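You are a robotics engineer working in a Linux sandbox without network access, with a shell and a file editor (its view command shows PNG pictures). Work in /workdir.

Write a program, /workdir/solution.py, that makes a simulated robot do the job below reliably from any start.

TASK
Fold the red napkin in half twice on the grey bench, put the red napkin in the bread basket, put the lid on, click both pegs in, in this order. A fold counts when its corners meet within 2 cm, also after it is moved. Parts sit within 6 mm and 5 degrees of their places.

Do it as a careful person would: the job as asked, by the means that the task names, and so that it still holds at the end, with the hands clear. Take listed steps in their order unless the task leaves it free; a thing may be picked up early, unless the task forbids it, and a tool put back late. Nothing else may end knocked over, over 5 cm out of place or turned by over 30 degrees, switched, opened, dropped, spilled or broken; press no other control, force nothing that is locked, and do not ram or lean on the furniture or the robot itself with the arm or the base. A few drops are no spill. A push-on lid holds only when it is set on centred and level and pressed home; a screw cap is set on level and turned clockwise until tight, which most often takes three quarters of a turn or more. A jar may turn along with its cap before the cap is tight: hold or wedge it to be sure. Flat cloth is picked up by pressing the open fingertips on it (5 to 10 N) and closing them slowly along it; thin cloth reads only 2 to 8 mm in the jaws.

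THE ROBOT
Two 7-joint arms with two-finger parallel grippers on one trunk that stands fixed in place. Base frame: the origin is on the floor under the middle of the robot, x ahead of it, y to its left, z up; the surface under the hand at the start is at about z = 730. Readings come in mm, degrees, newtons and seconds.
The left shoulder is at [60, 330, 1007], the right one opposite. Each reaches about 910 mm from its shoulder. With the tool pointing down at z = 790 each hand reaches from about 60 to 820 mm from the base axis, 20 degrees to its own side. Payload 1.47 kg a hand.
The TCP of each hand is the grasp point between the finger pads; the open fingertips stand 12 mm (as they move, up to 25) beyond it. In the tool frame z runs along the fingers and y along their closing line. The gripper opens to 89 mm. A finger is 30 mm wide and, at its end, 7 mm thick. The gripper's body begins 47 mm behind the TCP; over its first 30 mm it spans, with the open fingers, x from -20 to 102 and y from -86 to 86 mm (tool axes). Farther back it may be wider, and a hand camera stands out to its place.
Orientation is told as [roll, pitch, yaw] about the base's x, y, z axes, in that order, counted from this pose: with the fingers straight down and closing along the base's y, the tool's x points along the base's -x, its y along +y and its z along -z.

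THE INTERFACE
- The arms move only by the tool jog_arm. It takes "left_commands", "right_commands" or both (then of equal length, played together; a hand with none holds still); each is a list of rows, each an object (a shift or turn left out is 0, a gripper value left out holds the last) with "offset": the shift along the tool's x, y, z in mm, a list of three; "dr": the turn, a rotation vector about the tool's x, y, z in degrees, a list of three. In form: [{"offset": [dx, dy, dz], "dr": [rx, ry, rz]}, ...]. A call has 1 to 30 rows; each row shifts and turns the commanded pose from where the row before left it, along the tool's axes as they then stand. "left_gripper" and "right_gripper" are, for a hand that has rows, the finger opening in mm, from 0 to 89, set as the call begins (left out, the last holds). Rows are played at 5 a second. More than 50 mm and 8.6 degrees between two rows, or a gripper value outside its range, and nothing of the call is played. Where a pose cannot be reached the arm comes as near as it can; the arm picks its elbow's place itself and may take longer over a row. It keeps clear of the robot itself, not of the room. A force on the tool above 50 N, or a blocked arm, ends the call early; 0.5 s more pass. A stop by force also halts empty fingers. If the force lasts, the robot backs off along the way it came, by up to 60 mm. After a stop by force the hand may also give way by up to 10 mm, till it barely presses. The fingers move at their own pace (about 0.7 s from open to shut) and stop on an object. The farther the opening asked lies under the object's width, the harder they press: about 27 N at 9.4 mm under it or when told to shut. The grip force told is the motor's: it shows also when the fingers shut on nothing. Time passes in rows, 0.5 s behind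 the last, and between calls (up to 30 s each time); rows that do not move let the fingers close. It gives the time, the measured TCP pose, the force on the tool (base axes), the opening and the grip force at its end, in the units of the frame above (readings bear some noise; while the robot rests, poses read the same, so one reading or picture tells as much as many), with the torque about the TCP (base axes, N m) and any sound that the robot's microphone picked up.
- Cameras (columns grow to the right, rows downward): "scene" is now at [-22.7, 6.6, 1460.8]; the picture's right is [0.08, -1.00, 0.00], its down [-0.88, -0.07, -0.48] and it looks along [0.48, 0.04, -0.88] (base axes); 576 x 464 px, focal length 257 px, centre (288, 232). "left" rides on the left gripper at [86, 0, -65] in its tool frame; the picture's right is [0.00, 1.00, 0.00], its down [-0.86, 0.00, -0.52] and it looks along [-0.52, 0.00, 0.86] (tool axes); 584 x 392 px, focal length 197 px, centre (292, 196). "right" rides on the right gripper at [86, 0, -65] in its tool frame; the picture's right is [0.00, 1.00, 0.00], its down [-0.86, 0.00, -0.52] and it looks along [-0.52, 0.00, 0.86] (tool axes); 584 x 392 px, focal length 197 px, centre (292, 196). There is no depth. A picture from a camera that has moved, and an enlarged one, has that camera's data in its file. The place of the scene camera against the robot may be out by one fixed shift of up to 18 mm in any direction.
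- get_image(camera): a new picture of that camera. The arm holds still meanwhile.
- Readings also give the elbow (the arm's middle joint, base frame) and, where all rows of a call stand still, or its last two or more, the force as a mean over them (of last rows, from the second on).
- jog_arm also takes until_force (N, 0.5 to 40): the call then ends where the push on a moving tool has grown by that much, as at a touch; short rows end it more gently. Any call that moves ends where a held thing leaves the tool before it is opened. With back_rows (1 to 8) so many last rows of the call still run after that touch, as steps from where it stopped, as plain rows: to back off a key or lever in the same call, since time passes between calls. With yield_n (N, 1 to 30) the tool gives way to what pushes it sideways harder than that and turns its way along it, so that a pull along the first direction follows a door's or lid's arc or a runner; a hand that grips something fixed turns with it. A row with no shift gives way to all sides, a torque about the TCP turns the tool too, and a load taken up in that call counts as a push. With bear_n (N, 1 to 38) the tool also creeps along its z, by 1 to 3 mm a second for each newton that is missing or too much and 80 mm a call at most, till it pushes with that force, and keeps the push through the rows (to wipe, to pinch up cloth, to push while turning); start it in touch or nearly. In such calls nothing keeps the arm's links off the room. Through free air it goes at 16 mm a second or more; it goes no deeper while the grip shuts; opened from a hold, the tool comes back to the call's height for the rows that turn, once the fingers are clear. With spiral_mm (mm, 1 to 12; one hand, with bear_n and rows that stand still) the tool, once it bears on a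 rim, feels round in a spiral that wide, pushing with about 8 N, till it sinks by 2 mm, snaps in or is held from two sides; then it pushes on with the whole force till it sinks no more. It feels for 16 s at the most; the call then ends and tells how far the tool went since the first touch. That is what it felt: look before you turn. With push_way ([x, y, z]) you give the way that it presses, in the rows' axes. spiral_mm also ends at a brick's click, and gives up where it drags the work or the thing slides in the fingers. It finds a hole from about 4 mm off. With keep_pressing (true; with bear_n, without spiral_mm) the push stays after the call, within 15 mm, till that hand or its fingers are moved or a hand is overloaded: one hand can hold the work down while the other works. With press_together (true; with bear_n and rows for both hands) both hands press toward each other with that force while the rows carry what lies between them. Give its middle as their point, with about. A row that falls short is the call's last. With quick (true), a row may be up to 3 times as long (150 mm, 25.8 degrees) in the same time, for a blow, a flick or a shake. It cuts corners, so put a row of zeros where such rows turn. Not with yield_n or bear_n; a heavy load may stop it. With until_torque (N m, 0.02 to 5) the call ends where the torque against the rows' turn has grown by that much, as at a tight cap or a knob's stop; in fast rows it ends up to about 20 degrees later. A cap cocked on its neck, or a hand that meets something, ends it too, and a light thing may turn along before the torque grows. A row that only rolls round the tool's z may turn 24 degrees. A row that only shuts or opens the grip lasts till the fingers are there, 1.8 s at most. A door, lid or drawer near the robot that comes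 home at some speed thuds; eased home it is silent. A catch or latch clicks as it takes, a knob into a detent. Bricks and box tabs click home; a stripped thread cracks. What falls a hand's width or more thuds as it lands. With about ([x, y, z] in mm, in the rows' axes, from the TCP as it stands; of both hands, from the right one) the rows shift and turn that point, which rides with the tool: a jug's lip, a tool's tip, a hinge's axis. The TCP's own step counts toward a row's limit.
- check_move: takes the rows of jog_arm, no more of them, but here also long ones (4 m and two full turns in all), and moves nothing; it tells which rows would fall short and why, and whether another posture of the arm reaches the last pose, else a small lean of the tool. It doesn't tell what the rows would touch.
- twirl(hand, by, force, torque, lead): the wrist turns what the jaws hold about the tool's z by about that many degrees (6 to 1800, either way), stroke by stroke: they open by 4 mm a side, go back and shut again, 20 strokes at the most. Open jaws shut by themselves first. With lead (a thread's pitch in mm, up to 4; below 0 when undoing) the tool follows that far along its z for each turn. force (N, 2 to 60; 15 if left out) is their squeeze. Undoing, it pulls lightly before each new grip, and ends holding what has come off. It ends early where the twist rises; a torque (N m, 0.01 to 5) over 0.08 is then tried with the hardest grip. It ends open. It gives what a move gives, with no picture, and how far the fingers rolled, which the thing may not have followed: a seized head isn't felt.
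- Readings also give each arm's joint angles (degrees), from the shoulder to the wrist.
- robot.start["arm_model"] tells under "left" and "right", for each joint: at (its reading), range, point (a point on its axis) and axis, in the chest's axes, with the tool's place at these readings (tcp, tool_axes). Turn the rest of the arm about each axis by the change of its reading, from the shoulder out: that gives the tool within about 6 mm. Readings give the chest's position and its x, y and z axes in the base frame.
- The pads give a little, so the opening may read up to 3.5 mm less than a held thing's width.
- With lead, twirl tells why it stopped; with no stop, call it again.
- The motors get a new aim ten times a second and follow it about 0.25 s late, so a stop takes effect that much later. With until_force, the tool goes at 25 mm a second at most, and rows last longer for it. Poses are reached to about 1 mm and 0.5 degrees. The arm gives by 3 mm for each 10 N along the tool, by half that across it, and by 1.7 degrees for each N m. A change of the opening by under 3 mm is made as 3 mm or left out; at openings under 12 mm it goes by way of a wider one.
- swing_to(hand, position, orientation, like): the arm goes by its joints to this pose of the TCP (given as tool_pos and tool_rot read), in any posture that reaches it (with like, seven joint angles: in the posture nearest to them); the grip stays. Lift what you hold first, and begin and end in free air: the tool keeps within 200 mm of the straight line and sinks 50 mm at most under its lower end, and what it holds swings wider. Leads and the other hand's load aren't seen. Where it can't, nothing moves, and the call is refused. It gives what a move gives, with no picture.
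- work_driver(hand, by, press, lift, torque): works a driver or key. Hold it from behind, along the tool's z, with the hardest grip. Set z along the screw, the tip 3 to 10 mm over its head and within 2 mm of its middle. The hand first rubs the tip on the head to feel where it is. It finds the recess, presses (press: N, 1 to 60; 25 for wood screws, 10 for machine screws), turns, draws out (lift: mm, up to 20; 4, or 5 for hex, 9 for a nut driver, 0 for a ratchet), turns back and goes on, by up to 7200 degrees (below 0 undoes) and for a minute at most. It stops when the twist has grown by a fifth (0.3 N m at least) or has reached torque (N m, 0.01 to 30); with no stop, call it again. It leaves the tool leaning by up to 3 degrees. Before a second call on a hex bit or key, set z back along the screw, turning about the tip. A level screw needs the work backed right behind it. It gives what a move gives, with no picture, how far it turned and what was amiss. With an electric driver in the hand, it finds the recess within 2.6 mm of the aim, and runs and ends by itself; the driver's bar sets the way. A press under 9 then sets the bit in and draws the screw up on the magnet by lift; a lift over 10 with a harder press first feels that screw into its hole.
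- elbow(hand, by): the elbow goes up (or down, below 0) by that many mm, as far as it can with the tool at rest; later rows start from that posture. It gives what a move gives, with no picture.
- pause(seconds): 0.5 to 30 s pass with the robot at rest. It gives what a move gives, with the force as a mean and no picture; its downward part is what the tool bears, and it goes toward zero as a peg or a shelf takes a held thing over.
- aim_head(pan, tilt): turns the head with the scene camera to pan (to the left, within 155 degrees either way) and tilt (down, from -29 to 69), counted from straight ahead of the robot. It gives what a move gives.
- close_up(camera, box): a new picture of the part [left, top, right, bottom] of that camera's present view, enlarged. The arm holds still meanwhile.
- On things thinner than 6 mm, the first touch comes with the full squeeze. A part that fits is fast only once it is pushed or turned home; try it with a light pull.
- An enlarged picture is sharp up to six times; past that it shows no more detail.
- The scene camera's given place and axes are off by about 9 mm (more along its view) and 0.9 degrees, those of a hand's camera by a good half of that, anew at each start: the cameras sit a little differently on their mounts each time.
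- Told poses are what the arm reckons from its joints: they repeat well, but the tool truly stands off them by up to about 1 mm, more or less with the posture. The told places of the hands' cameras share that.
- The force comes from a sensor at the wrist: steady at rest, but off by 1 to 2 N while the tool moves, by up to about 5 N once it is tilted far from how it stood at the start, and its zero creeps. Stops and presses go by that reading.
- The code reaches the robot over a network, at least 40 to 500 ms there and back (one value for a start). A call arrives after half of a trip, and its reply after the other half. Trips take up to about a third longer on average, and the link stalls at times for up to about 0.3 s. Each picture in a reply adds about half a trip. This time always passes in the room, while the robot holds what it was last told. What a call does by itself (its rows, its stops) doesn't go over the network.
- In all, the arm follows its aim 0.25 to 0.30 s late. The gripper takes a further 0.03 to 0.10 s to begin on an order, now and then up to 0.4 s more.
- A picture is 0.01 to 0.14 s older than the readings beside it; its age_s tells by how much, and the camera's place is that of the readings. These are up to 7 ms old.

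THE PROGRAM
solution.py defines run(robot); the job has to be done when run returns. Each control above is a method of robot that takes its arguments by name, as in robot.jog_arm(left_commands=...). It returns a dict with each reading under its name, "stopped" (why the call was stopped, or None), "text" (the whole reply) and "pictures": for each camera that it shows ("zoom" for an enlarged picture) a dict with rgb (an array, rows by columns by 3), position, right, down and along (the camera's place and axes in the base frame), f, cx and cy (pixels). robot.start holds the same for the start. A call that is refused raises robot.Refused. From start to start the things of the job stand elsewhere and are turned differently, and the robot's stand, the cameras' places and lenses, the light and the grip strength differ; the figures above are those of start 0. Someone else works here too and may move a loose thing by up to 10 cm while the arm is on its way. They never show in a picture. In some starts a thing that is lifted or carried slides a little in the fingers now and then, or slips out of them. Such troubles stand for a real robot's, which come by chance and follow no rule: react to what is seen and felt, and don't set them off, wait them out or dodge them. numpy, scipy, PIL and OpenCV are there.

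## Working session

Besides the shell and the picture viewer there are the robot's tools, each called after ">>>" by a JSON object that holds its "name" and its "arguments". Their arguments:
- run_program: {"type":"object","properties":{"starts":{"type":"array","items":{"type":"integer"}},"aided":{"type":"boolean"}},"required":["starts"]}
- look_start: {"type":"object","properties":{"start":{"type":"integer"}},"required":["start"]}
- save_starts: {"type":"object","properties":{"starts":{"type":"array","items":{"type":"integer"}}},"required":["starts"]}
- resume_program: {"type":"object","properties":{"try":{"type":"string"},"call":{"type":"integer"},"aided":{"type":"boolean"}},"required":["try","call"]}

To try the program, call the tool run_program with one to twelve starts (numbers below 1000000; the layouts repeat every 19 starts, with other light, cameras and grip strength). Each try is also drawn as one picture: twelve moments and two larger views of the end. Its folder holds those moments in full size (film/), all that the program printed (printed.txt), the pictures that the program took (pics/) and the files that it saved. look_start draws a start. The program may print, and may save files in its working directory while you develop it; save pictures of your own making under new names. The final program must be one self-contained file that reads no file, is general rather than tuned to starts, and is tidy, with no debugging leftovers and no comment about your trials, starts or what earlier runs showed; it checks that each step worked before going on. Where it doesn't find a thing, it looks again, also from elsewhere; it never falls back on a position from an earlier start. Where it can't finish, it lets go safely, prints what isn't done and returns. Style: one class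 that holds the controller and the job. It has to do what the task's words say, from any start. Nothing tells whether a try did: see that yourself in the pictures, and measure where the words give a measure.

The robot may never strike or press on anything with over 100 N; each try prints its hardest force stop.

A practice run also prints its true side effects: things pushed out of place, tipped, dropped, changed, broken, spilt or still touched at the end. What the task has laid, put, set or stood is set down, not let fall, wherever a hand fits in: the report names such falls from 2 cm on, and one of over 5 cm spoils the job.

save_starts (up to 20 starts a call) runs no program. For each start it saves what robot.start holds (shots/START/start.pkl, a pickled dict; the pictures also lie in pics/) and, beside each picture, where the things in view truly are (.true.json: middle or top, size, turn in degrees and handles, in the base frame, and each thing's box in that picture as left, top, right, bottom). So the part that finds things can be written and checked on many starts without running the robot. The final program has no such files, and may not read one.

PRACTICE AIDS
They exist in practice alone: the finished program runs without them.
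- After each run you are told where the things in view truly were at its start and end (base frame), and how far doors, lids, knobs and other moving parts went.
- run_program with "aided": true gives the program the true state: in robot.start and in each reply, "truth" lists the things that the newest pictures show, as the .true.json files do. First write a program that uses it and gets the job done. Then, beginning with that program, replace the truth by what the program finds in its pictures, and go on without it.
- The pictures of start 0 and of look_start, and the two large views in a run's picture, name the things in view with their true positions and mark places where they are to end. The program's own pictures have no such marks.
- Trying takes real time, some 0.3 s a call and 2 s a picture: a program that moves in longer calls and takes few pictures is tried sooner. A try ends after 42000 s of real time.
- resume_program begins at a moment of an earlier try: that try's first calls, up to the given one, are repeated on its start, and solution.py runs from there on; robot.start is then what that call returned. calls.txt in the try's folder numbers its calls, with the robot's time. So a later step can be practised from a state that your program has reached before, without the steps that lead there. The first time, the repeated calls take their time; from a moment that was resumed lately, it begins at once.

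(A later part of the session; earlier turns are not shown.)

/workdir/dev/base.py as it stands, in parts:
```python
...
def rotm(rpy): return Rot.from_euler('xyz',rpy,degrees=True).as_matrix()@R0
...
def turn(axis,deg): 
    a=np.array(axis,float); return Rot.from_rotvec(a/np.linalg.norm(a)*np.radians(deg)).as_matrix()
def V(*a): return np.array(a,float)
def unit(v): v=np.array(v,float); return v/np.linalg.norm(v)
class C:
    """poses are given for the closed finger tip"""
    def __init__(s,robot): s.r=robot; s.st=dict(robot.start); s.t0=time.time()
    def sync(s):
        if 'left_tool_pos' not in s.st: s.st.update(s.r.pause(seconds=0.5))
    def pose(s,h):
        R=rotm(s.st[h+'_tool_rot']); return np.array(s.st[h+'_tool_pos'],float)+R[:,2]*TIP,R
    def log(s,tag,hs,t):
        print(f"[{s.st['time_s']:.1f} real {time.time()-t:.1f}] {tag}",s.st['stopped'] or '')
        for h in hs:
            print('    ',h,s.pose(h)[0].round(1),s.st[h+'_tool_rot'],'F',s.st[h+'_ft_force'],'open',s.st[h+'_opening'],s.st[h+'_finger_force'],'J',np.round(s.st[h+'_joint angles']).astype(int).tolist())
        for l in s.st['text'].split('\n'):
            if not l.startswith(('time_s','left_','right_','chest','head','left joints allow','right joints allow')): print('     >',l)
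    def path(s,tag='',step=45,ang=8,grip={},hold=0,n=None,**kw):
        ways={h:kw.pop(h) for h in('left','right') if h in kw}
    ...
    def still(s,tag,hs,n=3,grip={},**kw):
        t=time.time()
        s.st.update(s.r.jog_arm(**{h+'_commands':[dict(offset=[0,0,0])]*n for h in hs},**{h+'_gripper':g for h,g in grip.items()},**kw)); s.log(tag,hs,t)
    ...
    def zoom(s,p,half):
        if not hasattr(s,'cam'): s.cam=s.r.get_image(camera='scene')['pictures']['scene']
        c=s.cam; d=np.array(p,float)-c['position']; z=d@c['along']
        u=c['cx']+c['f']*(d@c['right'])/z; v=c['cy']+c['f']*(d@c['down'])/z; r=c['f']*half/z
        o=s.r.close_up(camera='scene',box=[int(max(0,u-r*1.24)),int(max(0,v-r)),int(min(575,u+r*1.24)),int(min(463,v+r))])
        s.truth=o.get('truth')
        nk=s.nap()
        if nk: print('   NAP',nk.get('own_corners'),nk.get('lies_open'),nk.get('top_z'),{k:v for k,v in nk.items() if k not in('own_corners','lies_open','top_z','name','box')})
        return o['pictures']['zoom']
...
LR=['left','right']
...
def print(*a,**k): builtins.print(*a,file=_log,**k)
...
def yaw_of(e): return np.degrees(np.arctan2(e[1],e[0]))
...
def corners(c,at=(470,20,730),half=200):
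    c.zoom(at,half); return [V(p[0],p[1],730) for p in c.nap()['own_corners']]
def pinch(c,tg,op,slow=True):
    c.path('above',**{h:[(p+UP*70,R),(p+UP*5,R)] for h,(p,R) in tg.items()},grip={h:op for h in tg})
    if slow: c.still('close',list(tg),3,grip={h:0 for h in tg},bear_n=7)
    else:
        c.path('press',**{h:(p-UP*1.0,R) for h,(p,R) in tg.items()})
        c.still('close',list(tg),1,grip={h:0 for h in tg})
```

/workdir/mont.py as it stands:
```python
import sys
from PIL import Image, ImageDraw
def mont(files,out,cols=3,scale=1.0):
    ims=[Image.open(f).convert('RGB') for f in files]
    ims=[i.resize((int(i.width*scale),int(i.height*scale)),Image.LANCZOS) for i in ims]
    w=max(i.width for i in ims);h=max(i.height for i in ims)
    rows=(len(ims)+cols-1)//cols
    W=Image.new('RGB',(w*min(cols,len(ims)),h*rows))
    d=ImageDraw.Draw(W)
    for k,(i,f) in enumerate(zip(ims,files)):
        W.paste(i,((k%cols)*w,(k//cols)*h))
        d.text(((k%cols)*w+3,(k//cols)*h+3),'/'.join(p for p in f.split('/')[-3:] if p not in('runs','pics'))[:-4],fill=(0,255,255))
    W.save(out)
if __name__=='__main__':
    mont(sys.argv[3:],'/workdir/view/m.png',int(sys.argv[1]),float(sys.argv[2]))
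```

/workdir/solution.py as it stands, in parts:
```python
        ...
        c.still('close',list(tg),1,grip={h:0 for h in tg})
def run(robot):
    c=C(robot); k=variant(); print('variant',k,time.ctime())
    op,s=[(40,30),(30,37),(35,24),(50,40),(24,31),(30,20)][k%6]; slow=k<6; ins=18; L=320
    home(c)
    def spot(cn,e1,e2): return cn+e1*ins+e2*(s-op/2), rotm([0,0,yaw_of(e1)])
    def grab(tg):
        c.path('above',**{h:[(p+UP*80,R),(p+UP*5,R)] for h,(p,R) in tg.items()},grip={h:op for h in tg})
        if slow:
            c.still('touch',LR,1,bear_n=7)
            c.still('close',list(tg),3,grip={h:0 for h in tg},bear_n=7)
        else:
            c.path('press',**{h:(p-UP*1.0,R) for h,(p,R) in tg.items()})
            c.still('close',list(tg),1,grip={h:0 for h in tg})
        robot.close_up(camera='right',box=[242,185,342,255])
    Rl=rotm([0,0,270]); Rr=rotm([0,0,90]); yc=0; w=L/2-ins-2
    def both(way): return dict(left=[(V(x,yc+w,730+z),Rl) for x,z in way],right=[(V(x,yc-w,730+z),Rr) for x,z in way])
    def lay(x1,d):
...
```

>>> {"name": "run_program", "arguments": {"starts": [0,19,38,57,76,95,114,133,152,171,190,209], "aided": true}}

```text
start 0: the program crashed; ended at 56 s after 32 calls; force stops 0; side effects: none; picture: runs/005_start0/film.png
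truly, at the start (base frame, mm): red napkin middle [426.0, 38.0, 750.0], its own corners [[520.0, 85.0, 731.0], [451.0, -18.0, 731.0], [446.0, -89.0, 735.0], [336.0, 157.0, 731.0]], 30% lying open; grey bench top [475.0, 40.0, 730.0], turned -90.0 degrees; bread basket top [450.0, -345.0, 734.0], turned -55.0 degrees; bread basket middle [450.0, -345.0, 757.0], turned -55.0 degrees; woven basket lid middle [383.0, 411.0, 757.0], turned -104.0 degrees; red lid peg middle [394.0, 187.0, 740.0], turned 7.0 degrees; red lid peg middle [235.0, 171.0, 740.0], turned -21.0 degrees
truly, at the end (base frame, mm): red napkin middle [442.0, 71.0, 747.0], its own corners [[615.0, 154.0, 731.0], [454.0, 7.0, 734.0], [541.0, 59.0, 739.0], [393.0, 65.0, 730.0]], 26% lying open; grey bench top [475.0, 40.0, 730.0], turned -90.0 degrees; bread basket top [450.0, -345.0, 734.0], turned -55.0 degrees; bread basket middle [450.0, -345.0, 757.0], turned -55.0 degrees; woven basket lid middle [383.0, 411.0, 757.0], turned -104.0 degrees; red lid peg middle [394.0, 187.0, 740.0], turned 7.0 degrees
Traceback (most recent call last):
  File "solution.py", line 120, in run
    c.path('open',**{h:(end[h]+UP*22-n*0,None) for h in LR},grip=dict(left=36,right=36),n=1,hold=1)
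    ~~~~~~^^^^^^^^^^^^^^^^^^^^^^^^^^^^^^^^^^^^^^^^^^^^^^^^^^^^^^^^^^^^^^^^^^^^^^^^^^^^^^^^^^^^^^^^^
  File "solution.py", line 43, in path
    s.st.update(s.r.jog_arm(**{h+'_commands':rows[h][a:a+30] for h in ways},**{h+'_gripper':g for h,g in grip.items()},**kw))
                ~~~~~~~~~~~^^^^^^^^^^^^^^^^^^^^^^^^^^^^^^^^^^^^^^^^^^^^^^^^^^^^^^^^^^^^^^^^^^^^^^^^^^^^^^^^^^^^^^^^^^^^^^^^^
Refused: row 1 steps farther than a row can; nothing moved

start 19: the program crashed; ended at 62 s after 32 calls; force stops 1, the hardest at 50 N; side effects: none; picture: runs/005_start19/film.png
truly, at the start (base frame, mm): red napkin middle [426.0, 38.0, 750.0], its own corners [[520.0, 85.0, 731.0], [451.0, -18.0, 731.0], [446.0, -89.0, 735.0], [336.0, 157.0, 731.0]], 30% lying open; grey bench top [475.0, 40.0, 730.0], turned -90.0 degrees; bread basket top [450.0, -345.0, 734.0], turned -55.0 degrees; bread basket middle [450.0, -345.0, 757.0], turned -55.0 degrees; woven basket lid middle [383.0, 411.0, 757.0], turned -104.0 degrees; red lid peg middle [394.0, 187.0, 740.0], turned 7.0 degrees; red lid peg middle [235.0, 171.0, 740.0], turned -21.0 degrees
truly, at the end (base frame, mm): red napkin middle [472.0, -137.0, 743.0], its own corners [[503.0, -74.0, 745.0], [390.0, -124.0, 737.0], [298.0, -98.0, 735.0], [381.0, -191.0, 731.0]], 29% lying open; grey bench top [475.0, 40.0, 730.0], turned -90.0 degrees; bread basket top [450.0, -345.0, 734.0], turned -55.0 degrees; bread basket middle [450.0, -345.0, 757.0], turned -55.0 degrees; woven basket lid middle [383.0, 411.0, 757.0], turned -104.0 degrees; red lid peg middle [394.0, 187.0, 740.0], turned 7.0 degrees; red lid peg middle [235.0, 171.0, 740.0], turned -21.0 degrees
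Traceback (most recent call last):
  File "solution.py", line 120, in run
    c.path('open',**{h:(end[h]+UP*22-n*0,None) for h in LR},grip=dict(left=36,right=36),n=1,hold=1)
    ~~~~~~^^^^^^^^^^^^^^^^^^^^^^^^^^^^^^^^^^^^^^^^^^^^^^^^^^^^^^^^^^^^^^^^^^^^^^^^^^^^^^^^^^^^^^^^^
  File "solution.py", line 43, in path
    s.st.update(s.r.jog_arm(**{h+'_commands':rows[h][a:a+30] for h in ways},**{h+'_gripper':g for h,g in grip.items()},**kw))
                ~~~~~~~~~~~^^^^^^^^^^^^^^^^^^^^^^^^^^^^^^^^^^^^^^^^^^^^^^^^^^^^^^^^^^^^^^^^^^^^^^^^^^^^^^^^^^^^^^^^^^^^^^^^^
Refused: row 1 steps farther than a row can; nothing moved

start 38: the program ran to its end; ended at 57 s after 35 calls; force stops 1, the hardest at 50 N; side effects: none; picture: runs/005_start38/film.png
truly, at the start (base frame, mm): red napkin middle [426.0, 38.0, 750.0], its own corners [[520.0, 85.0, 731.0], [451.0, -18.0, 731.0], [446.0, -89.0, 735.0], [336.0, 157.0, 731.0]], 30% lying open; grey bench top [475.0, 40.0, 730.0], turned -90.0 degrees; bread basket top [450.0, -345.0, 734.0], turned -55.0 degrees; bread basket middle [450.0, -345.0, 757.0], turned -55.0 degrees; woven basket lid middle [383.0, 411.0, 757.0], turned -104.0 degrees; red lid peg middle [394.0, 187.0, 740.0], turned 7.0 degrees; red lid peg middle [235.0, 171.0, 740.0], turned -21.0 degrees
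truly, at the end (base frame, mm): red napkin middle [521.0, -13.0, 736.0], its own corners [[576.0, 168.0, 731.0], [540.0, -121.0, 731.0], [419.0, -207.0, 731.0], [403.0, 72.0, 731.0]], 59% lying open; grey bench top [475.0, 40.0, 730.0], turned -90.0 degrees; bread basket top [451.0, -347.0, 734.0], turned -56.0 degrees; bread basket middle [451.0, -347.0, 757.0], turned -56.0 degrees; woven basket lid middle [383.0, 411.0, 757.0], turned -104.0 degrees; red lid peg middle [394.0, 187.0, 740.0], turned 7.0 degrees; red lid peg middle [235.0, 171.0, 740.0], turned -21.0 degrees
truly, parts that move: second right window handle turns from 0 (shut) to 90 (open) degrees: 0 at the start, 0 to 0 on the way, 0 at the end; second left window handle turns from 0 (shut) to 90 (open) degrees: 0 at the start, 0 to 0 on the way, 0 at the end

start 57: the program ran to its end; ended at 55 s after 35 calls; force stops 0; side effects: bread napkin is still touched; picture: runs/005_start57/film.png
truly, at the start (base frame, mm): red napkin middle [426.0, 38.0, 750.0], its own corners [[520.0, 85.0, 731.0], [451.0, -18.0, 731.0], [446.0, -89.0, 735.0], [336.0, 157.0, 731.0]], 30% lying open; grey bench top [475.0, 40.0, 730.0], turned -90.0 degrees; bread basket top [450.0, -345.0, 734.0], turned -55.0 degrees; bread basket middle [450.0, -345.0, 757.0], turned -55.0 degrees; woven basket lid middle [383.0, 411.0, 757.0], turned -104.0 degrees; red lid peg middle [394.0, 187.0, 740.0], turned 7.0 degrees; red lid peg middle [235.0, 171.0, 740.0], turned -21.0 degrees
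truly, at the end (base frame, mm): red napkin middle [531.0, -44.0, 738.0], its own corners [[592.0, 145.0, 731.0], [549.0, -170.0, 731.0], [484.0, -177.0, 743.0], [347.0, 54.0, 732.0]], 56% lying open; grey bench top [475.0, 40.0, 730.0], turned -90.0 degrees; bread basket top [449.0, -347.0, 734.0], turned -55.0 degrees; bread basket middle [449.0, -347.0, 757.0], turned -55.0 degrees; woven basket lid middle [383.0, 411.0, 757.0], turned -104.0 degrees; red lid peg middle [394.0, 187.0, 740.0], turned 7.0 degrees; red lid peg middle [235.0, 171.0, 740.0], turned -21.0 degrees

start 76: the program crashed; ended at 58 s after 32 calls; force stops 0; side effects: none; picture: runs/005_start76/film.png
truly, at the start (base frame, mm): red napkin middle [426.0, 38.0, 750.0], its own corners [[520.0, 85.0, 731.0], [451.0, -18.0, 731.0], [446.0, -89.0, 735.0], [336.0, 157.0, 731.0]], 30% lying open; grey bench top [475.0, 40.0, 730.0], turned -90.0 degrees; bread basket top [450.0, -345.0, 734.0], turned -55.0 degrees; bread basket middle [450.0, -345.0, 757.0], turned -55.0 degrees; woven basket lid middle [383.0, 411.0, 757.0], turned -104.0 degrees; red lid peg middle [394.0, 187.0, 740.0], turned 7.0 degrees; red lid peg middle [235.0, 171.0, 740.0], turned -21.0 degrees
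truly, at the end (base frame, mm): red napkin middle [426.0, 120.0, 740.0], its own corners [[566.0, 146.0, 757.0], [326.0, 72.0, 731.0], [443.0, 152.0, 739.0], [349.0, 110.0, 764.0]], 29% lying open; grey bench top [475.0, 40.0, 730.0], turned -90.0 degrees; bread basket top [450.0, -345.0, 734.0], turned -55.0 degrees; bread basket middle [450.0, -345.0, 757.0], turned -55.0 degrees; woven basket lid middle [383.0, 411.0, 757.0], turned -104.0 degrees; red lid peg middle [383.0, 187.0, 741.0], turned -121.0 degrees; red lid peg middle [235.0, 171.0, 740.0], turned -21.0 degrees
Traceback (most recent call last):
  File "solution.py", line 120, in run
    c.path('open',**{h:(end[h]+UP*22-n*0,None) for h in LR},grip=dict(left=36,right=36),n=1,hold=1)
    ~~~~~~^^^^^^^^^^^^^^^^^^^^^^^^^^^^^^^^^^^^^^^^^^^^^^^^^^^^^^^^^^^^^^^^^^^^^^^^^^^^^^^^^^^^^^^^^
  File "solution.py", line 43, in path
    s.st.update(s.r.jog_arm(**{h+'_commands':rows[h][a:a+30] for h in ways},**{h+'_gripper':g for h,g in grip.items()},**kw))
                ~~~~~~~~~~~^^^^^^^^^^^^^^^^^^^^^^^^^^^^^^^^^^^^^^^^^^^^^^^^^^^^^^^^^^^^^^^^^^^^^^^^^^^^^^^^^^^^^^^^^^^^^^^^^
Refused: row 1 steps farther than a row can; nothing moved

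start 95: the program crashed; ended at 61 s after 32 calls; force stops 0; side effects: none; picture: runs/005_start95/film.png
truly, at the start (base frame, mm): red napkin middle [426.0, 38.0, 750.0], its own corners [[520.0, 84.0, 731.0], [451.0, -18.0, 731.0], [446.0, -89.0, 735.0], [336.0, 157.0, 731.0]], 30% lying open; grey bench top [475.0, 40.0, 730.0], turned -90.0 degrees; bread basket top [450.0, -345.0, 734.0], turned -55.0 degrees; bread basket middle [450.0, -345.0, 757.0], turned -55.0 degrees; woven basket lid middle [383.0, 411.0, 757.0], turned -104.0 degrees; red lid peg middle [394.0, 186.0, 740.0], turned 7.0 degrees; red lid peg middle [235.0, 171.0, 740.0], turned -21.0 degrees
truly, at the end (base frame, mm): red napkin middle [450.0, -112.0, 746.0], its own corners [[354.0, -70.0, 731.0], [550.0, -189.0, 731.0], [404.0, -159.0, 744.0], [266.0, -117.0, 731.0]], 33% lying open; grey bench top [475.0, 40.0, 730.0], turned -90.0 degrees; bread basket top [450.0, -345.0, 734.0], turned -55.0 degrees; bread basket middle [450.0, -345.0, 757.0], turned -55.0 degrees; woven basket lid middle [383.0, 411.0, 757.0], turned -104.0 degrees; red lid peg middle [394.0, 186.0, 740.0], turned 7.0 degrees; red lid peg middle [235.0, 171.0, 740.0], turned -21.0 degrees
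Traceback (most recent call last):
  File "solution.py", line 120, in run
    c.path('open',**{h:(end[h]+UP*22-n*0,None) for h in LR},grip=dict(left=36,right=36),n=1,hold=1)
    ~~~~~~^^^^^^^^^^^^^^^^^^^^^^^^^^^^^^^^^^^^^^^^^^^^^^^^^^^^^^^^^^^^^^^^^^^^^^^^^^^^^^^^^^^^^^^^^
  File "solution.py", line 43, in path
    s.st.update(s.r.jog_arm(**{h+'_commands':rows[h][a:a+30] for h in ways},**{h+'_gripper':g for h,g in grip.items()},**kw))
                ~~~~~~~~~~~^^^^^^^^^^^^^^^^^^^^^^^^^^^^^^^^^^^^^^^^^^^^^^^^^^^^^^^^^^^^^^^^^^^^^^^^^^^^^^^^^^^^^^^^^^^^^^^^^
Refused: row 1 steps farther than a row can; nothing moved

start 114: the program ran to its end; ended at 54 s after 35 calls; force stops 1, the hardest at 50 N; side effects: none; picture: runs/005_start114/film.png
truly, at the start (base frame, mm): red napkin middle [426.0, 38.0, 750.0], its own corners [[520.0, 85.0, 731.0], [451.0, -18.0, 731.0], [446.0, -89.0, 735.0], [336.0, 157.0, 731.0]], 30% lying open; grey bench top [475.0, 40.0, 730.0], turned -90.0 degrees; bread basket top [450.0, -345.0, 734.0], turned -55.0 degrees; bread basket middle [450.0, -345.0, 757.0], turned -55.0 degrees; woven basket lid middle [383.0, 411.0, 757.0], turned -104.0 degrees; red lid peg middle [394.0, 187.0, 740.0], turned 7.0 degrees; red lid peg middle [235.0, 171.0, 740.0], turned -21.0 degrees; second right window handle middle [829.0, -285.0, 1347.0], turned to 0.0 degrees (shut 0.0, open 90.0)
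truly, at the end (base frame, mm): red napkin middle [543.0, -14.0, 739.0], its own corners [[593.0, 149.0, 731.0], [561.0, -148.0, 731.0], [386.0, -125.0, 731.0], [570.0, 133.0, 762.0]], 44% lying open; grey bench top [475.0, 40.0, 730.0], turned -90.0 degrees; bread basket top [431.0, -358.0, 734.0], turned -51.0 degrees; bread basket middle [431.0, -358.0, 757.0], turned -51.0 degrees; woven basket lid middle [383.0, 411.0, 757.0], turned -104.0 degrees; red lid peg middle [394.0, 187.0, 740.0], turned 7.0 degrees; red lid peg middle [235.0, 171.0, 740.0], turned -21.0 degrees
truly, parts that move: second right window handle turns from 0 (shut) to 90 (open) degrees: 0 at the start, 0 to 0 on the way, 0 at the end; second left window handle turns from 0 (shut) to 90 (open) degrees: 0 at the start, 0 to 0 on the way, 0 at the end

start 133: the program crashed; ended at 65 s after 32 calls; force stops 0; side effects: bread napkin is still touched; picture: runs/005_start133/film.png
truly, at the start (base frame, mm): red napkin middle [426.0, 38.0, 750.0], its own corners [[520.0, 85.0, 731.0], [451.0, -18.0, 731.0], [446.0, -89.0, 735.0], [336.0, 157.0, 731.0]], 30% lying open; grey bench top [475.0, 40.0, 730.0], turned -90.0 degrees; bread basket top [450.0, -345.0, 734.0], turned -55.0 degrees; bread basket middle [450.0, -345.0, 757.0], turned -55.0 degrees; woven basket lid middle [383.0, 411.0, 757.0], turned -104.0 degrees; red lid peg middle [394.0, 187.0, 740.0], turned 7.0 degrees; red lid peg middle [235.0, 171.0, 740.0], turned -21.0 degrees
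truly, at the end (base frame, mm): red napkin middle [429.0, 82.0, 735.0], its own corners [[631.0, 175.0, 731.0], [314.0, 91.0, 755.0], [372.0, -26.0, 730.0], [359.0, 102.0, 734.0]], 29% lying open; grey bench top [475.0, 40.0, 730.0], turned -90.0 degrees; bread basket top [450.0, -345.0, 734.0], turned -55.0 degrees; bread basket middle [450.0, -345.0, 757.0], turned -55.0 degrees; woven basket lid middle [383.0, 411.0, 757.0], turned -104.0 degrees; red lid peg middle [394.0, 191.0, 741.0], turned 96.0 degrees; red lid peg middle [235.0, 171.0, 740.0], turned -21.0 degrees
truly, parts that move: second right window handle turns from 0 (shut) to 90 (open) degrees: 0 at the start, 0 to 0 on the way, 0 at the end; second left window handle turns from 0 (shut) to 90 (open) degrees: 0 at the start, 0 to 0 on the way, 0 at the end
Traceback (most recent call last):
  File "solution.py", line 120, in run
    c.path('open',**{h:(end[h]+UP*22-n*0,None) for h in LR},grip=dict(left=36,right=36),n=1,hold=1)
    ~~~~~~^^^^^^^^^^^^^^^^^^^^^^^^^^^^^^^^^^^^^^^^^^^^^^^^^^^^^^^^^^^^^^^^^^^^^^^^^^^^^^^^^^^^^^^^^
  File "solution.py", line 43, in path
    s.st.update(s.r.jog_arm(**{h+'_commands':rows[h][a:a+30] for h in ways},**{h+'_gripper':g for h,g in grip.items()},**kw))
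                ~~~~~~~~~~~^^^^^^^^^^^^^^^^^^^^^^^^^^^^^^^^^^^^^^^^^^^^^^^^^^^^^^^^^^^^^^^^^^^^^^^^^^^^^^^^^^^^^^^^^^^^^^^^^
Refused: row 1 steps farther than a row can; nothing moved

start 152: the program crashed; ended at 63 s after 32 calls; force stops 0; side effects: bread napkin is still touched; picture: runs/005_start152/film.png
truly, at the start (base frame, mm): red napkin middle [426.0, 38.0, 750.0], its own corners [[520.0, 85.0, 731.0], [451.0, -18.0, 731.0], [446.0, -89.0, 735.0], [336.0, 157.0, 731.0]], 30% lying open; grey bench top [475.0, 40.0, 730.0], turned -90.0 degrees; bread basket top [450.0, -345.0, 734.0], turned -55.0 degrees; bread basket middle [450.0, -345.0, 757.0], turned -55.0 degrees; woven basket lid middle [383.0, 411.0, 757.0], turned -104.0 degrees; red lid peg middle [394.0, 187.0, 740.0], turned 7.0 degrees; red lid peg middle [235.0, 171.0, 740.0], turned -21.0 degrees
truly, at the end (base frame, mm): red napkin middle [552.0, 19.0, 748.0], its own corners [[569.0, 163.0, 731.0], [615.0, -137.0, 731.0], [558.0, -133.0, 803.0], [478.0, 166.0, 748.0]], 37% lying open; grey bench top [475.0, 40.0, 730.0], turned -90.0 degrees; bread basket top [450.0, -345.0, 734.0], turned -55.0 degrees; bread basket middle [450.0, -345.0, 757.0], turned -55.0 degrees; woven basket lid middle [383.0, 411.0, 757.0], turned -104.0 degrees; red lid peg middle [394.0, 187.0, 740.0], turned 7.0 degrees; red lid peg middle [235.0, 171.0, 740.0], turned -21.0 degrees
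Traceback (most recent call last):
  File "solution.py", line 120, in run
    c.path('open',**{h:(end[h]+UP*22-n*0,None) for h in LR},grip=dict(left=36,right=36),n=1,hold=1)
    ~~~~~~^^^^^^^^^^^^^^^^^^^^^^^^^^^^^^^^^^^^^^^^^^^^^^^^^^^^^^^^^^^^^^^^^^^^^^^^^^^^^^^^^^^^^^^^^
  File "solution.py", line 43, in path
    s.st.update(s.r.jog_arm(**{h+'_commands':rows[h][a:a+30] for h in ways},**{h+'_gripper':g for h,g in grip.items()},**kw))
                ~~~~~~~~~~~^^^^^^^^^^^^^^^^^^^^^^^^^^^^^^^^^^^^^^^^^^^^^^^^^^^^^^^^^^^^^^^^^^^^^^^^^^^^^^^^^^^^^^^^^^^^^^^^^
Refused: row 1 steps farther than a row can; nothing moved

start 171: the program ran to its end; ended at 61 s after 35 calls; force stops 1, the hardest at 50 N; side effects: none; picture: runs/005_start171/film.png
truly, at the start (base frame, mm): red napkin middle [426.0, 38.0, 750.0], its own corners [[520.0, 85.0, 731.0], [451.0, -18.0, 731.0], [446.0, -89.0, 735.0], [336.0, 157.0, 731.0]], 30% lying open; grey bench top [475.0, 40.0, 730.0], turned -90.0 degrees; bread basket top [450.0, -345.0, 734.0], turned -55.0 degrees; bread basket middle [450.0, -345.0, 757.0], turned -55.0 degrees; woven basket lid middle [383.0, 411.0, 757.0], turned -104.0 degrees; red lid peg middle [394.0, 187.0, 740.0], turned 7.0 degrees; red lid peg middle [235.0, 171.0, 740.0], turned -21.0 degrees
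truly, at the end (base frame, mm): red napkin middle [521.0, 7.0, 733.0], its own corners [[601.0, 185.0, 731.0], [614.0, -158.0, 731.0], [520.0, -166.0, 733.0], [498.0, 157.0, 737.0]], 48% lying open; grey bench top [475.0, 40.0, 730.0], turned -90.0 degrees; bread basket top [450.0, -345.0, 734.0], turned -55.0 degrees; bread basket middle [450.0, -345.0, 757.0], turned -55.0 degrees; woven basket lid middle [383.0, 411.0, 757.0], turned -104.0 degrees; red lid peg middle [392.0, 203.0, 741.0], turned 97.0 degrees; red lid peg middle [234.0, 169.0, 741.0], turned -110.0 degrees

start 190: the program crashed; ended at 58 s after 32 calls; force stops 1, the hardest at 50 N; side effects: none; picture: runs/005_start190/film.png
truly, at the start (base frame, mm): red napkin middle [426.0, 38.0, 750.0], its own corners [[520.0, 85.0, 731.0], [451.0, -18.0, 731.0], [446.0, -89.0, 735.0], [336.0, 157.0, 731.0]], 30% lying open; grey bench top [475.0, 40.0, 730.0], turned -90.0 degrees; bread basket top [450.0, -345.0, 734.0], turned -55.0 degrees; bread basket middle [450.0, -345.0, 757.0], turned -55.0 degrees; woven basket lid middle [383.0, 411.0, 757.0], turned -104.0 degrees; red lid peg middle [394.0, 187.0, 740.0], turned 7.0 degrees; red lid peg middle [235.0, 171.0, 740.0], turned -21.0 degrees
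truly, at the end (base frame, mm): red napkin middle [526.0, -18.0, 736.0], its own corners [[557.0, 136.0, 734.0], [562.0, -124.0, 731.0], [424.0, -211.0, 731.0], [378.0, 127.0, 731.0]], 59% lying open; grey bench top [475.0, 40.0, 730.0], turned -90.0 degrees; bread basket top [433.0, -355.0, 734.0], turned -51.0 degrees; bread basket middle [433.0, -355.0, 757.0], turned -51.0 degrees; woven basket lid middle [383.0, 411.0, 757.0], turned -104.0 degrees; red lid peg middle [394.0, 187.0, 740.0], turned 7.0 degrees; red lid peg middle [235.0, 171.0, 740.0], turned -21.0 degrees
truly, parts that move: second right window handle turns from 0 (shut) to 90 (open) degrees: 0 at the start, 0 to 0 on the way, 0 at the end; second left window handle turns from 0 (shut) to 90 (open) degrees: 0 at the start, 0 to 0 on the way, 0 at the end
Traceback (most recent call last):
  File "solution.py", line 120, in run
    c.path('open',**{h:(end[h]+UP*22-n*0,None) for h in LR},grip=dict(left=36,right=36),n=1,hold=1)
    ~~~~~~^^^^^^^^^^^^^^^^^^^^^^^^^^^^^^^^^^^^^^^^^^^^^^^^^^^^^^^^^^^^^^^^^^^^^^^^^^^^^^^^^^^^^^^^^
  File "solution.py", line 43, in path
    s.st.update(s.r.jog_arm(**{h+'_commands':rows[h][a:a+30] for h in ways},**{h+'_gripper':g for h,g in grip.items()},**kw))
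                ~~~~~~~~~~~^^^^^^^^^^^^^^^^^^^^^^^^^^^^^^^^^^^^^^^^^^^^^^^^^^^^^^^^^^^^^^^^^^^^^^^^^^^^^^^^^^^^^^^^^^^^^^^^^
Refused: row 1 steps farther than a row can; nothing moved

start 209: the program ran to its end; ended at 62 s after 35 calls; force stops 0; side effects: none; picture: runs/005_start209/film.png
truly, at the start (base frame, mm): red napkin middle [426.0, 38.0, 750.0], its own corners [[520.0, 85.0, 731.0], [451.0, -18.0, 731.0], [446.0, -89.0, 735.0], [336.0, 157.0, 731.0]], 30% lying open; grey bench top [475.0, 40.0, 730.0], turned -90.0 degrees; bread basket top [450.0, -345.0, 734.0], turned -55.0 degrees; bread basket middle [450.0, -345.0, 757.0], turned -55.0 degrees; woven basket lid middle [383.0, 411.0, 757.0], turned -104.0 degrees; red lid peg middle [394.0, 187.0, 740.0], turned 7.0 degrees; red lid peg middle [235.0, 171.0, 740.0], turned -21.0 degrees
truly, at the end (base frame, mm): red napkin middle [514.0, 20.0, 738.0], its own corners [[537.0, 58.0, 752.0], [587.0, -131.0, 732.0], [537.0, -135.0, 747.0], [331.0, 119.0, 731.0]], 50% lying open; grey bench top [475.0, 40.0, 730.0], turned -90.0 degrees; bread basket top [450.0, -345.0, 734.0], turned -55.0 degrees; bread basket middle [450.0, -345.0, 757.0], turned -55.0 degrees; woven basket lid middle [383.0, 411.0, 757.0], turned -104.0 degrees; red lid peg middle [389.0, 233.0, 741.0], turned -85.0 degrees; red lid peg middle [235.0, 171.0, 740.0], turned -21.0 degrees
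```

```bash
cd /workdir; for s in 0 19 38 57 76 95 114 133 152 171 190 209; do echo "== $s $(head -1 runs/005_start$s/log.txt) $(stat -c %y runs/005_start$s/log.txt | cut -c12-19)"; grep -A2 "\] close" runs/005_start$s/log.txt | grep -o "F \[.*J" | tr '\n' ' '; echo; grep "^\[.*stopped" runs/005_start$s/log.txt | cut -c1-110; done; python3 mont.py 6 0.55 $(for s in 0 19 38 57 171 114; do ls runs/005_start$s/pics/*zoom.png | sed -n '1,6p'; done)
```

```text
== 0 variant 0 Mon Dec 28 16:32:07 2026 16:38:31
F [-0.6, 0.1, 5.8] open 1.6 26.8 J F [-1.6, -0.2, 6.4] open 0.0 22.4 J F [1.6, 6.8, 7.6] open 1.6 8.4 J F [-3.9, -4.9, 6.2] open 10.4 26.6 J F [-1.2, 16.8, 1.5] open 0.0 22.1 J F [1.3, -16.3, -1.2] open 0.0 21.6 J 
[38.8 real 19.4] lift stopped in row 8 (right hand): the held thing left the tool; the commanded pose is now t
[55.2 real 4.9] fold stopped in row 2 (left hand): the arm was blocked (hand on the other arm); the commanded 
== 19 variant 1 Mon Dec 28 16:32:07 2026 16:39:10
F [-1.5, 1.2, 6.5] open 1.6 28.1 J F [-1.2, -0.6, 8.9] open 0.0 23.0 J F [-1.5, 0.6, 7.9] open 0.0 23.1 J F [-2.8, -1.6, 9.1] open 2.0 28.0 J F [9.3, 9.5, 1.5] open 0.0 22.8 J F [-9.4, -9.4, -1.0] open 0.0 22.7 J 
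[33.5 real 17.5] above stopped in row 12 (right hand): the force on the tool passed its limit at 50 N (the rea
[61.2 real 3.4] fold stopped in row 1 (left hand): the arm was blocked (hand on the other arm); the commanded 
== 38 variant 2 Mon Dec 28 16:32:07 2026 16:38:39
F [-6.7, 4.1, 25.6] open 0.0 21.0 J F [-2.0, -1.3, 8.4] open 0.0 20.9 J F [3.2, 16.9, 6.5] open 3.6 5.6 J F [-3.0, -17.3, 6.2] open 11.6 26.8 J F [0.0, 0.0, 0.3] open 0.0 22.5 J F [0.1, 0.2, -0.1] open 0.0 22.2 J 
[48.0 real 7.0] above stopped in row 9 (right hand): the force on the tool passed its limit at 50 N (the readi
[54.5 real 8.9] fold stopped in row 11 (left hand): the arm was blocked (hand on something outside); the comma
[55.6 real 4.5] open stopped in row 2 (left hand): the arm was blocked (hand on something outside); the comman
[56.6 real 4.7] off stopped in row 2 (left hand): the arm was blocked (hand on something outside); the command
== 57 variant 3 Mon Dec 28 16:32:07 2026 16:38:50
F [-2.5, -0.7, 7.1] open 0.0 22.7 J F [-1.1, -0.1, 5.9] open 0.0 22.7 J F [3.0, 15.0, 7.9] open 1.5 28.2 J F [-3.4, -16.8, 8.7] open 9.9 25.2 J F [0.1, -0.6, 4.3] open 0.0 22.8 J F [1.0, 1.0, 5.6] open 1.5 27.8 J 
[52.1 real 33.6] fold stopped in row 14 (left hand): the arm was blocked; the commanded pose is now the measur
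[54.0 real 12.1] open stopped in row 2 (left hand): the arm was blocked; the commanded pose is now the measure
[55.1 real 8.5] off stopped in row 3 (left hand): the arm was blocked; the commanded pose is now the measured 
== 76 variant 4 Mon Dec 28 16:32:37 2026 16:39:24
F [-1.7, -0.1, 5.8] open 1.7 28.1 J F [-0.7, 0.2, 5.9] open 0.0 22.4 J F [2.7, 5.2, 7.7] open 1.7 27.7 J F [-3.2, -6.6, 7.0] open 0.9 1.0 J F [-0.5, 2.2, 0.9] open 0.0 22.7 J F [0.6, -2.8, -1.1] open 0.0 22.4 J 
== 95 variant 5 Mon Dec 28 16:32:38 2026 16:38:50
F [0.6, 0.3, 4.0] open 0.0 22.8 J F [-0.9, -1.7, 8.1] open 0.0 22.6 J F [2.9, 16.3, 6.9] open 3.6 4.9 J F [-2.4, -17.1, 6.5] open 2.9 27.7 J F [-11.5, 2.2, -0.1] open 0.0 22.2 J F [11.6, -1.6, 0.2] open 0.0 22.2 J 
[42.4 real 29.8] lift stopped in row 11 (left hand): the held thing left the tool; the commanded pose is now t
== 114 variant 6 Mon Dec 28 16:32:08 2026 16:38:50
F [0.2, -0.5, 4.2] open 0.0 22.2 J F [0.4, -0.5, 4.2] open 0.0 22.0 J F [0.9, 0.7, 0.7] open 2.1 28.3 J F [-0.4, -1.1, 4.0] open 4.4 28.3 J F [0.1, -0.2, 1.3] open 2.1 27.9 J F [0.0, -0.1, -0.4] open 30.4 12.4 J 
[27.2 real 9.3] press stopped in row 1 (left hand): the arm was blocked (hand on the other arm); the commanded
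[43.8 real 8.1] above stopped in row 9 (right hand): the force on the tool passed its limit at 50 N (the readi
[46.4 real 15.9] close stopped in row 1 (right hand): the held thing left the tool; the commanded pose is now 
[50.2 real 35.4] fold stopped in row 15 (left hand): the arm was blocked; the commanded pose is now the measur
[51.7 real 11.9] open stopped in row 1 (left hand): the arm was blocked (hand on something outside); the comma
[53.6 real 10.8] off stopped in row 2 (left hand): the arm was blocked (hand on something outside); the comman
== 133 variant 7 Mon Dec 28 16:32:07 2026 16:41:00
F [0.0, -0.6, 5.7] open 2.0 9.3 J F [-0.3, -0.9, 6.1] open 2.0 7.1 J F [-0.1, -0.5, 3.3] open 2.0 28.4 J F [-0.6, 1.1, 3.9] open 1.5 1.0 J F [-0.8, 24.6, 15.1] open 2.4 6.4 J F [-2.0, -24.8, 2.8] open 1.5 28.4 J 
[64.0 real 11.7] fold stopped in row 1 (left hand): the arm was blocked (hand on the other arm); the commanded
== 152 variant 8 Mon Dec 28 16:32:36 2026 16:39:54
F [0.9, -0.7, 4.8] open 0.0 21.8 J F [0.3, -0.3, 3.8] open 0.0 22.6 J F [-0.5, 0.9, 5.4] open 3.2 28.1 J F [-0.1, -0.2, 3.4] open 2.9 28.6 J F [-0.9, 0.1, 5.8] open 2.0 9.6 J F [0.3, 0.4, 3.9] open 1.6 28.0 J 
[32.4 real 13.4] press stopped in row 1 (left hand): the arm was blocked (hand on the other arm); the commande
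[61.6 real 39.2] fold stopped in row 15 (right hand): the arm was blocked (hand on something outside); the com
== 171 variant 9 Mon Dec 28 16:32:34 2026 16:39:49
F [-0.6, -2.6, 14.2] open 4.8 27.7 J F [0.2, 0.1, 1.3] open 2.1 27.9 J F [-0.5, -0.5, 3.4] open 2.1 28.2 J F [0.6, 0.2, 2.1] open 2.1 27.8 J F [-0.5, -0.3, 5.7] open 2.7 3.3 J F [0.2, -0.4, 4.2] open 2.4 5.8 J 
[55.3 real 35.0] fold stopped in row 15 (left hand): the force on the tool passed its limit at 50 N (the readi
[56.7 real 13.2] open stopped in row 1 (right hand): the arm was blocked (hand on something outside); the comm
[60.5 real 3.8] off stopped in row 3 (right hand): the arm was blocked; the commanded pose is now the measured
== 190 variant 10 Mon Dec 28 16:32:34 2026 16:39:03
F [0.9, -1.5, 7.0] open 0.0 23.0 J F [-0.7, -0.3, 4.0] open 0.0 22.5 J F [0.4, -0.4, 1.4] open 1.6 28.6 J F [0.5, 0.0, 1.9] open 3.1 3.6 J F [0.8, -0.2, 4.4] open 0.8 0.3 J F [1.8, 2.4, 11.2] open 29.9 14.3 J 
[27.5 real 13.3] press stopped in row 1 (left hand): the arm was blocked (hand on the other arm); the commande
[48.8 real 7.3] above stopped in row 8 (right hand): the force on the tool passed its limit at 50 N (the readi
[57.2 real 6.8] fold stopped in row 3 (right hand): the held thing left the tool; the commanded pose is now th
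== 209 variant 11 Mon Dec 28 16:32:37 2026 16:40:00
F [0.5, -0.4, 2.4] open 0.0 21.4 J F [0.7, 0.1, 2.9] open 0.0 21.9 J F [0.8, 0.8, 1.6] open 2.0 27.1 J F [-0.3, 0.2, 2.1] open 3.6 9.4 J F [0.1, -0.4, 3.5] open 0.0 0.5 J F [0.3, 1.4, 8.1] open 7.6 26.9 J 
[29.3 real 12.8] press stopped in row 1 (left hand): the arm was blocked (hand on the other arm); the commande
[59.0 real 31.1] fold stopped in row 15 (right hand): the arm was blocked; the commanded pose is now the measu
[60.2 real 7.8] open stopped in row 1 (right hand): the arm was blocked (hand on something outside); the comma
[62.1 real 6.6] off stopped in row 2 (right hand): the arm was blocked; the commanded pose is now the measured
```

View /workdir/view/m.png

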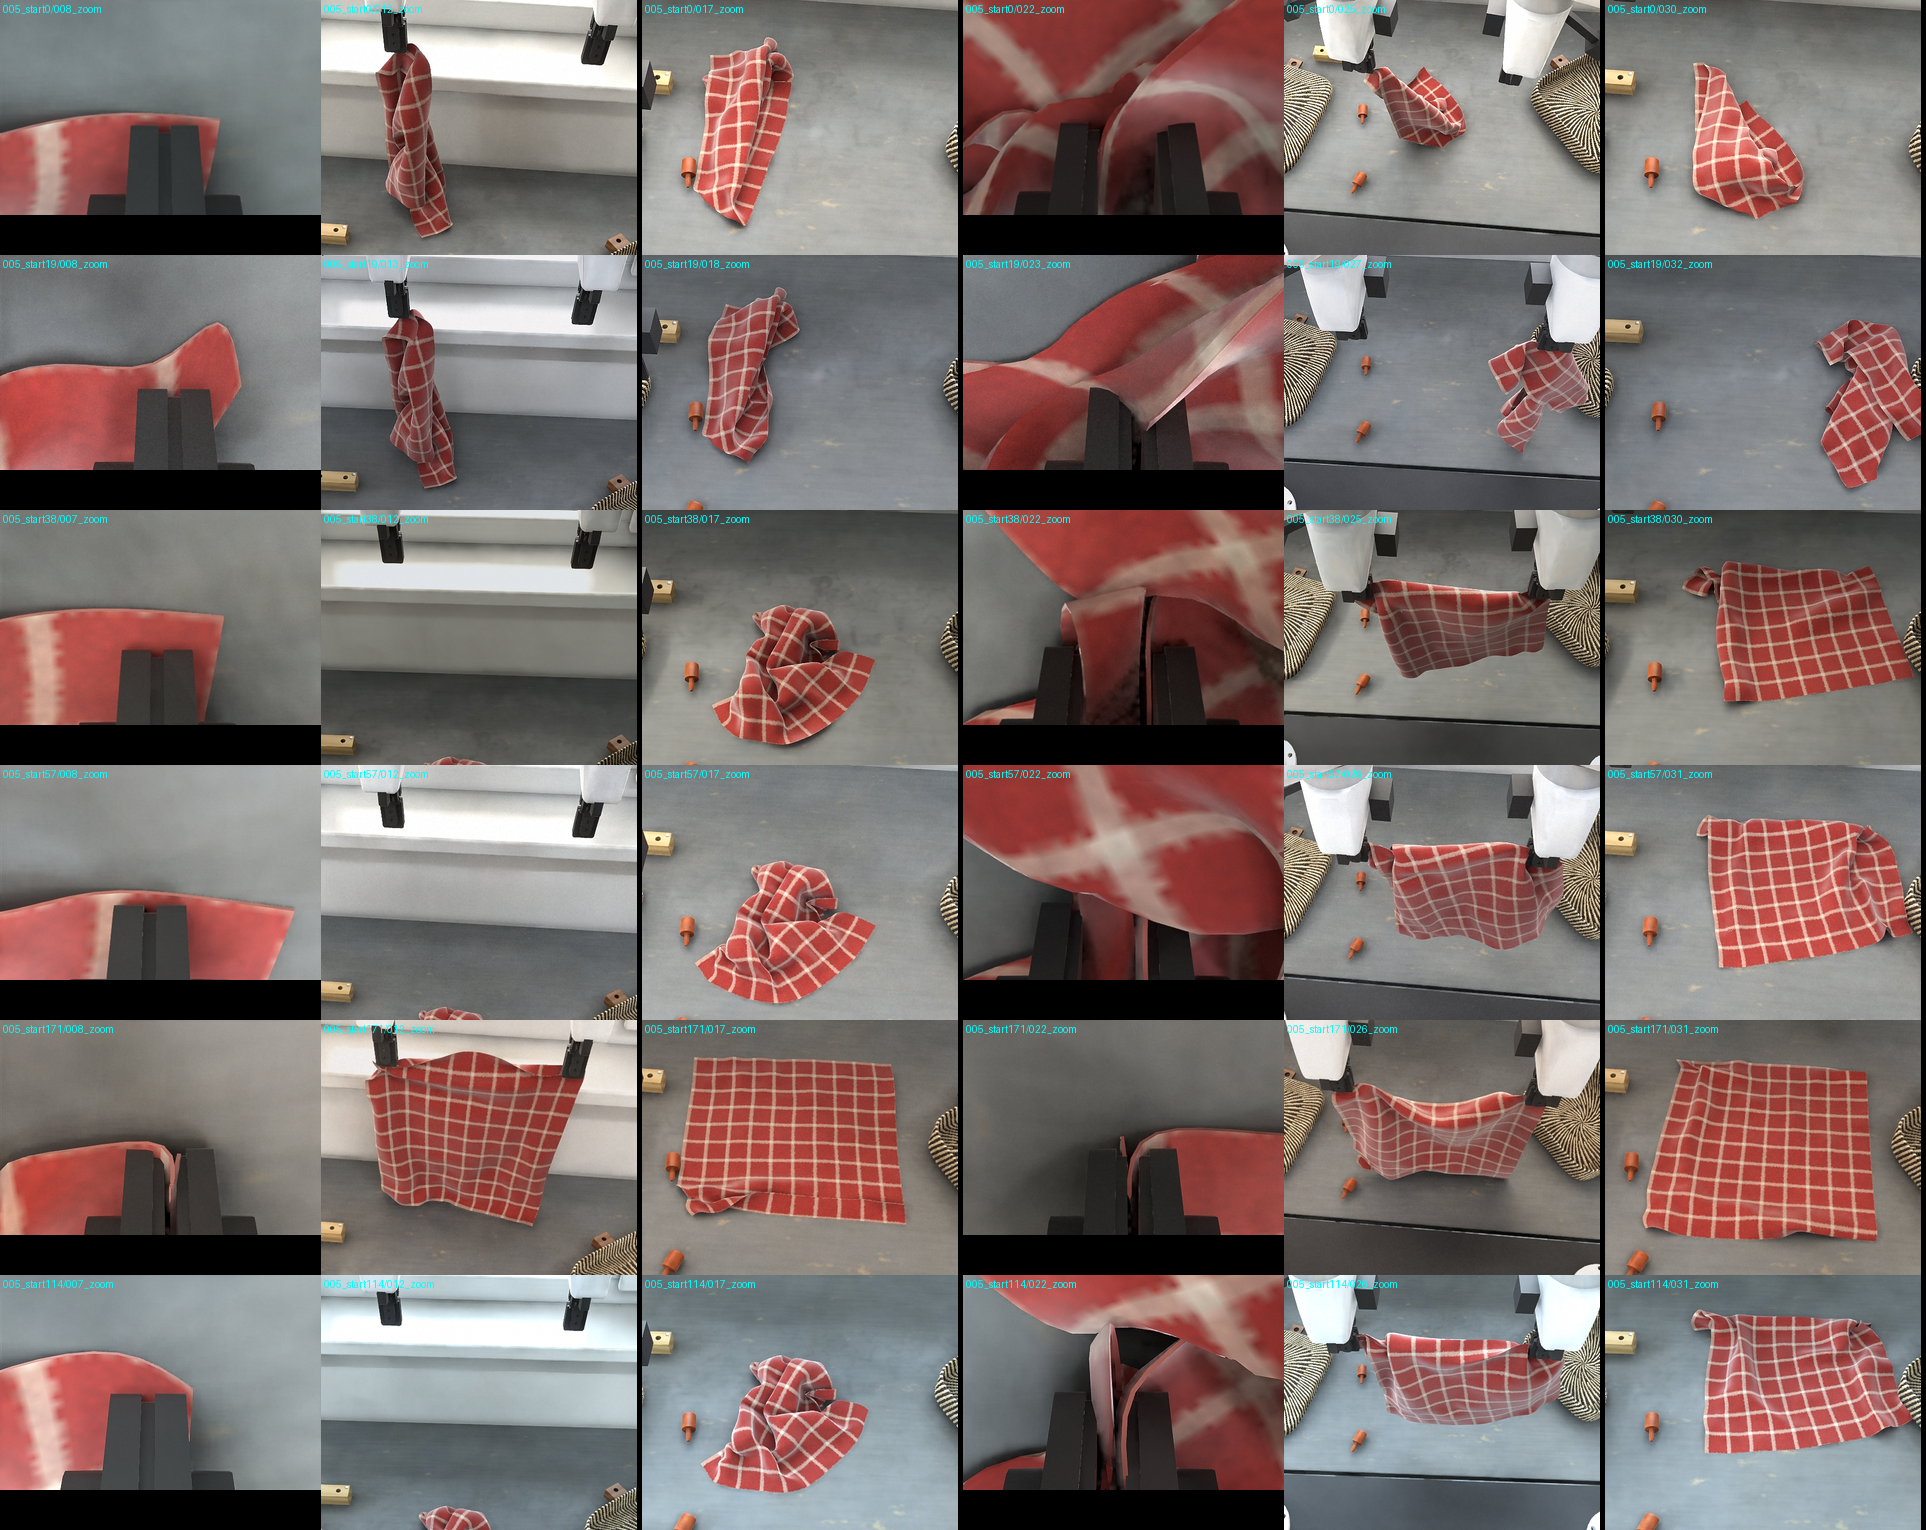

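```bash
cd /workdir; sed -n 18,28p runs/005_start171/calls.txt; grep NAP runs/005_start171/log.txt | cut -c1-140
python3 - << 'EOF'
import re
s=open('/workdir/dev/base.py').read()
s=s.replace("""print('     >',l)
""","""print('     >',l) if l!=s.st['stopped'] else None
        if s.st['stopped'] and ('blocked' in s.st['stopped'] or 'limit' in s.st['stopped']): raise Stop(s.st['stopped'])
""")
s=s.replace("class C:","class Stop(Exception): pass\nclass C:")
s=s.replace(",{k:v for k,v in nk.items() if k not in('own_corners','lies_open','top_z','name','box')})",")")
s+='''
def run(robot):
    try: main(robot)
    except Exception as e:
        import traceback; print(traceback.format_exc()); builtins.print('ERR',str(e)[:80])
def need(c,hs):
    for h in hs:
        if c.st[h+'_opening']<0.7: raise Stop('empty '+h)
'''
open('/workdir/dev/base.py','w').write(s)
EOF
cat > dev/e4.py << 'EOF'
def main(robot):
    c=C(robot); c.sync()
    op,s,ins=30,42,20
    def spot(cn,e1,e2): return cn+e1*ins+e2*(s-op/2), rotm([0,0,yaw_of(e1)])
    P=corners(c)
    e=unit(P[1]-P[0]); n=np.cross(e,UP)
    tg=dict(left=spot(P[0],e,n),right=spot(P[1],-e,n))
    pinch(c,tg,op,False); need(c,LR)
    robot.close_up(camera='right',box=[242,185,342,255])
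    e=unit(P[2]-P[3]); n2=np.cross(e,UP)
    end=dict(left=P[3]+e*ins-n2*(s+6),right=P[2]-e*ins-n2*(s+6))
    ax=np.cross(UP,n)
    c.path('fold',**{h:[(tg[h][0]+(end[h]-tg[h][0])*f+UP*z,turn(ax,t)@tg[h][1]) for f,z,t in[(0.12,50,0),(0.4,105,10)]] for h in LR},step=25)
    robot.close_up(camera='right',box=[217,150,367,270])
    c.path('fold',**{h:[(tg[h][0]+(end[h]-tg[h][0])*f+UP*z,turn(ax,t)@tg[h][1]) for f,z,t in[(0.65,95,20),(0.92,45,30),(1,22,30)]] for h in LR},step=25)
    robot.close_up(camera='right',box=[217,150,367,270])
    c.zoom([400,0,730],180)
    c.still('open',LR,1,grip=dict(left=44,right=44))
    robot.close_up(camera='right',box=[217,150,367,270])
    c.zoom([400,0,730],180)
    c.path('off',**{h:[(end[h]+UP*24+n2*55,None),(end[h]+UP*160+n2*25+V(0,80 if h=='left' else -80,0),tg[h][1])] for h in LR},step=25)
    corners(c,(400,0,730),180)
EOF
cat dev/base.py dev/e4.py > solution.py
```

```text
18 31.1 s close_up
19 32.4 s jog_arm
20 35.7 s jog_arm
21 35.8 s close_up
22 39.1 s jog_arm
23 40.4 s jog_arm
24 42.3 s jog_arm
25 42.4 s close_up
26 45.0 s jog_arm
27 45.9 s jog_arm
28 51.5 s jog_arm
   NAP [[679.0, 176.0, 734.0], [619.0, -132.0, 731.0], [650.0, -154.0, 1032.0], [649.0, 156.0, 1023.0]] 0.1 1048.0 {'centre': [658.0, 17.0, 
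   NAP [[623.0, 201.0, 732.0], [641.0, -138.0, 731.0], [359.0, -153.0, 744.0], [320.0, 156.0, 731.0]] 0.87 749.0 {'centre': [469.0, 21.0, 73
   NAP [[281.0, 152.0, 1031.0], [281.0, -156.0, 1029.0], [304.0, -161.0, 731.0], [292.0, 156.0, 748.0]] 0.13 1046.0 {'centre': [281.0, 2.0, 
   NAP [[612.0, 166.0, 741.0], [612.0, -157.0, 731.0], [323.0, -164.0, 731.0], [299.0, 166.0, 731.0]] 0.91 748.0 {'centre': [461.0, 5.0, 733
   NAP [[601.0, 185.0, 731.0], [614.0, -158.0, 731.0], [517.0, -167.0, 763.0], [542.0, 143.0, 790.0]] 0.48 796.0 {'centre': [520.0, 7.0, 741
   NAP [[601.0, 185.0, 731.0], [614.0, -158.0, 731.0], [520.0, -166.0, 733.0], [498.0, 157.0, 737.0]] 0.48 748.0 {'centre': [521.0, 7.0, 733
   NAP [[601.0, 185.0, 731.0], [614.0, -158.0, 731.0], [520.0, -166.0, 733.0], [498.0, 157.0, 737.0]] 0.48 748.0 {'centre': [521.0, 7.0, 733
```

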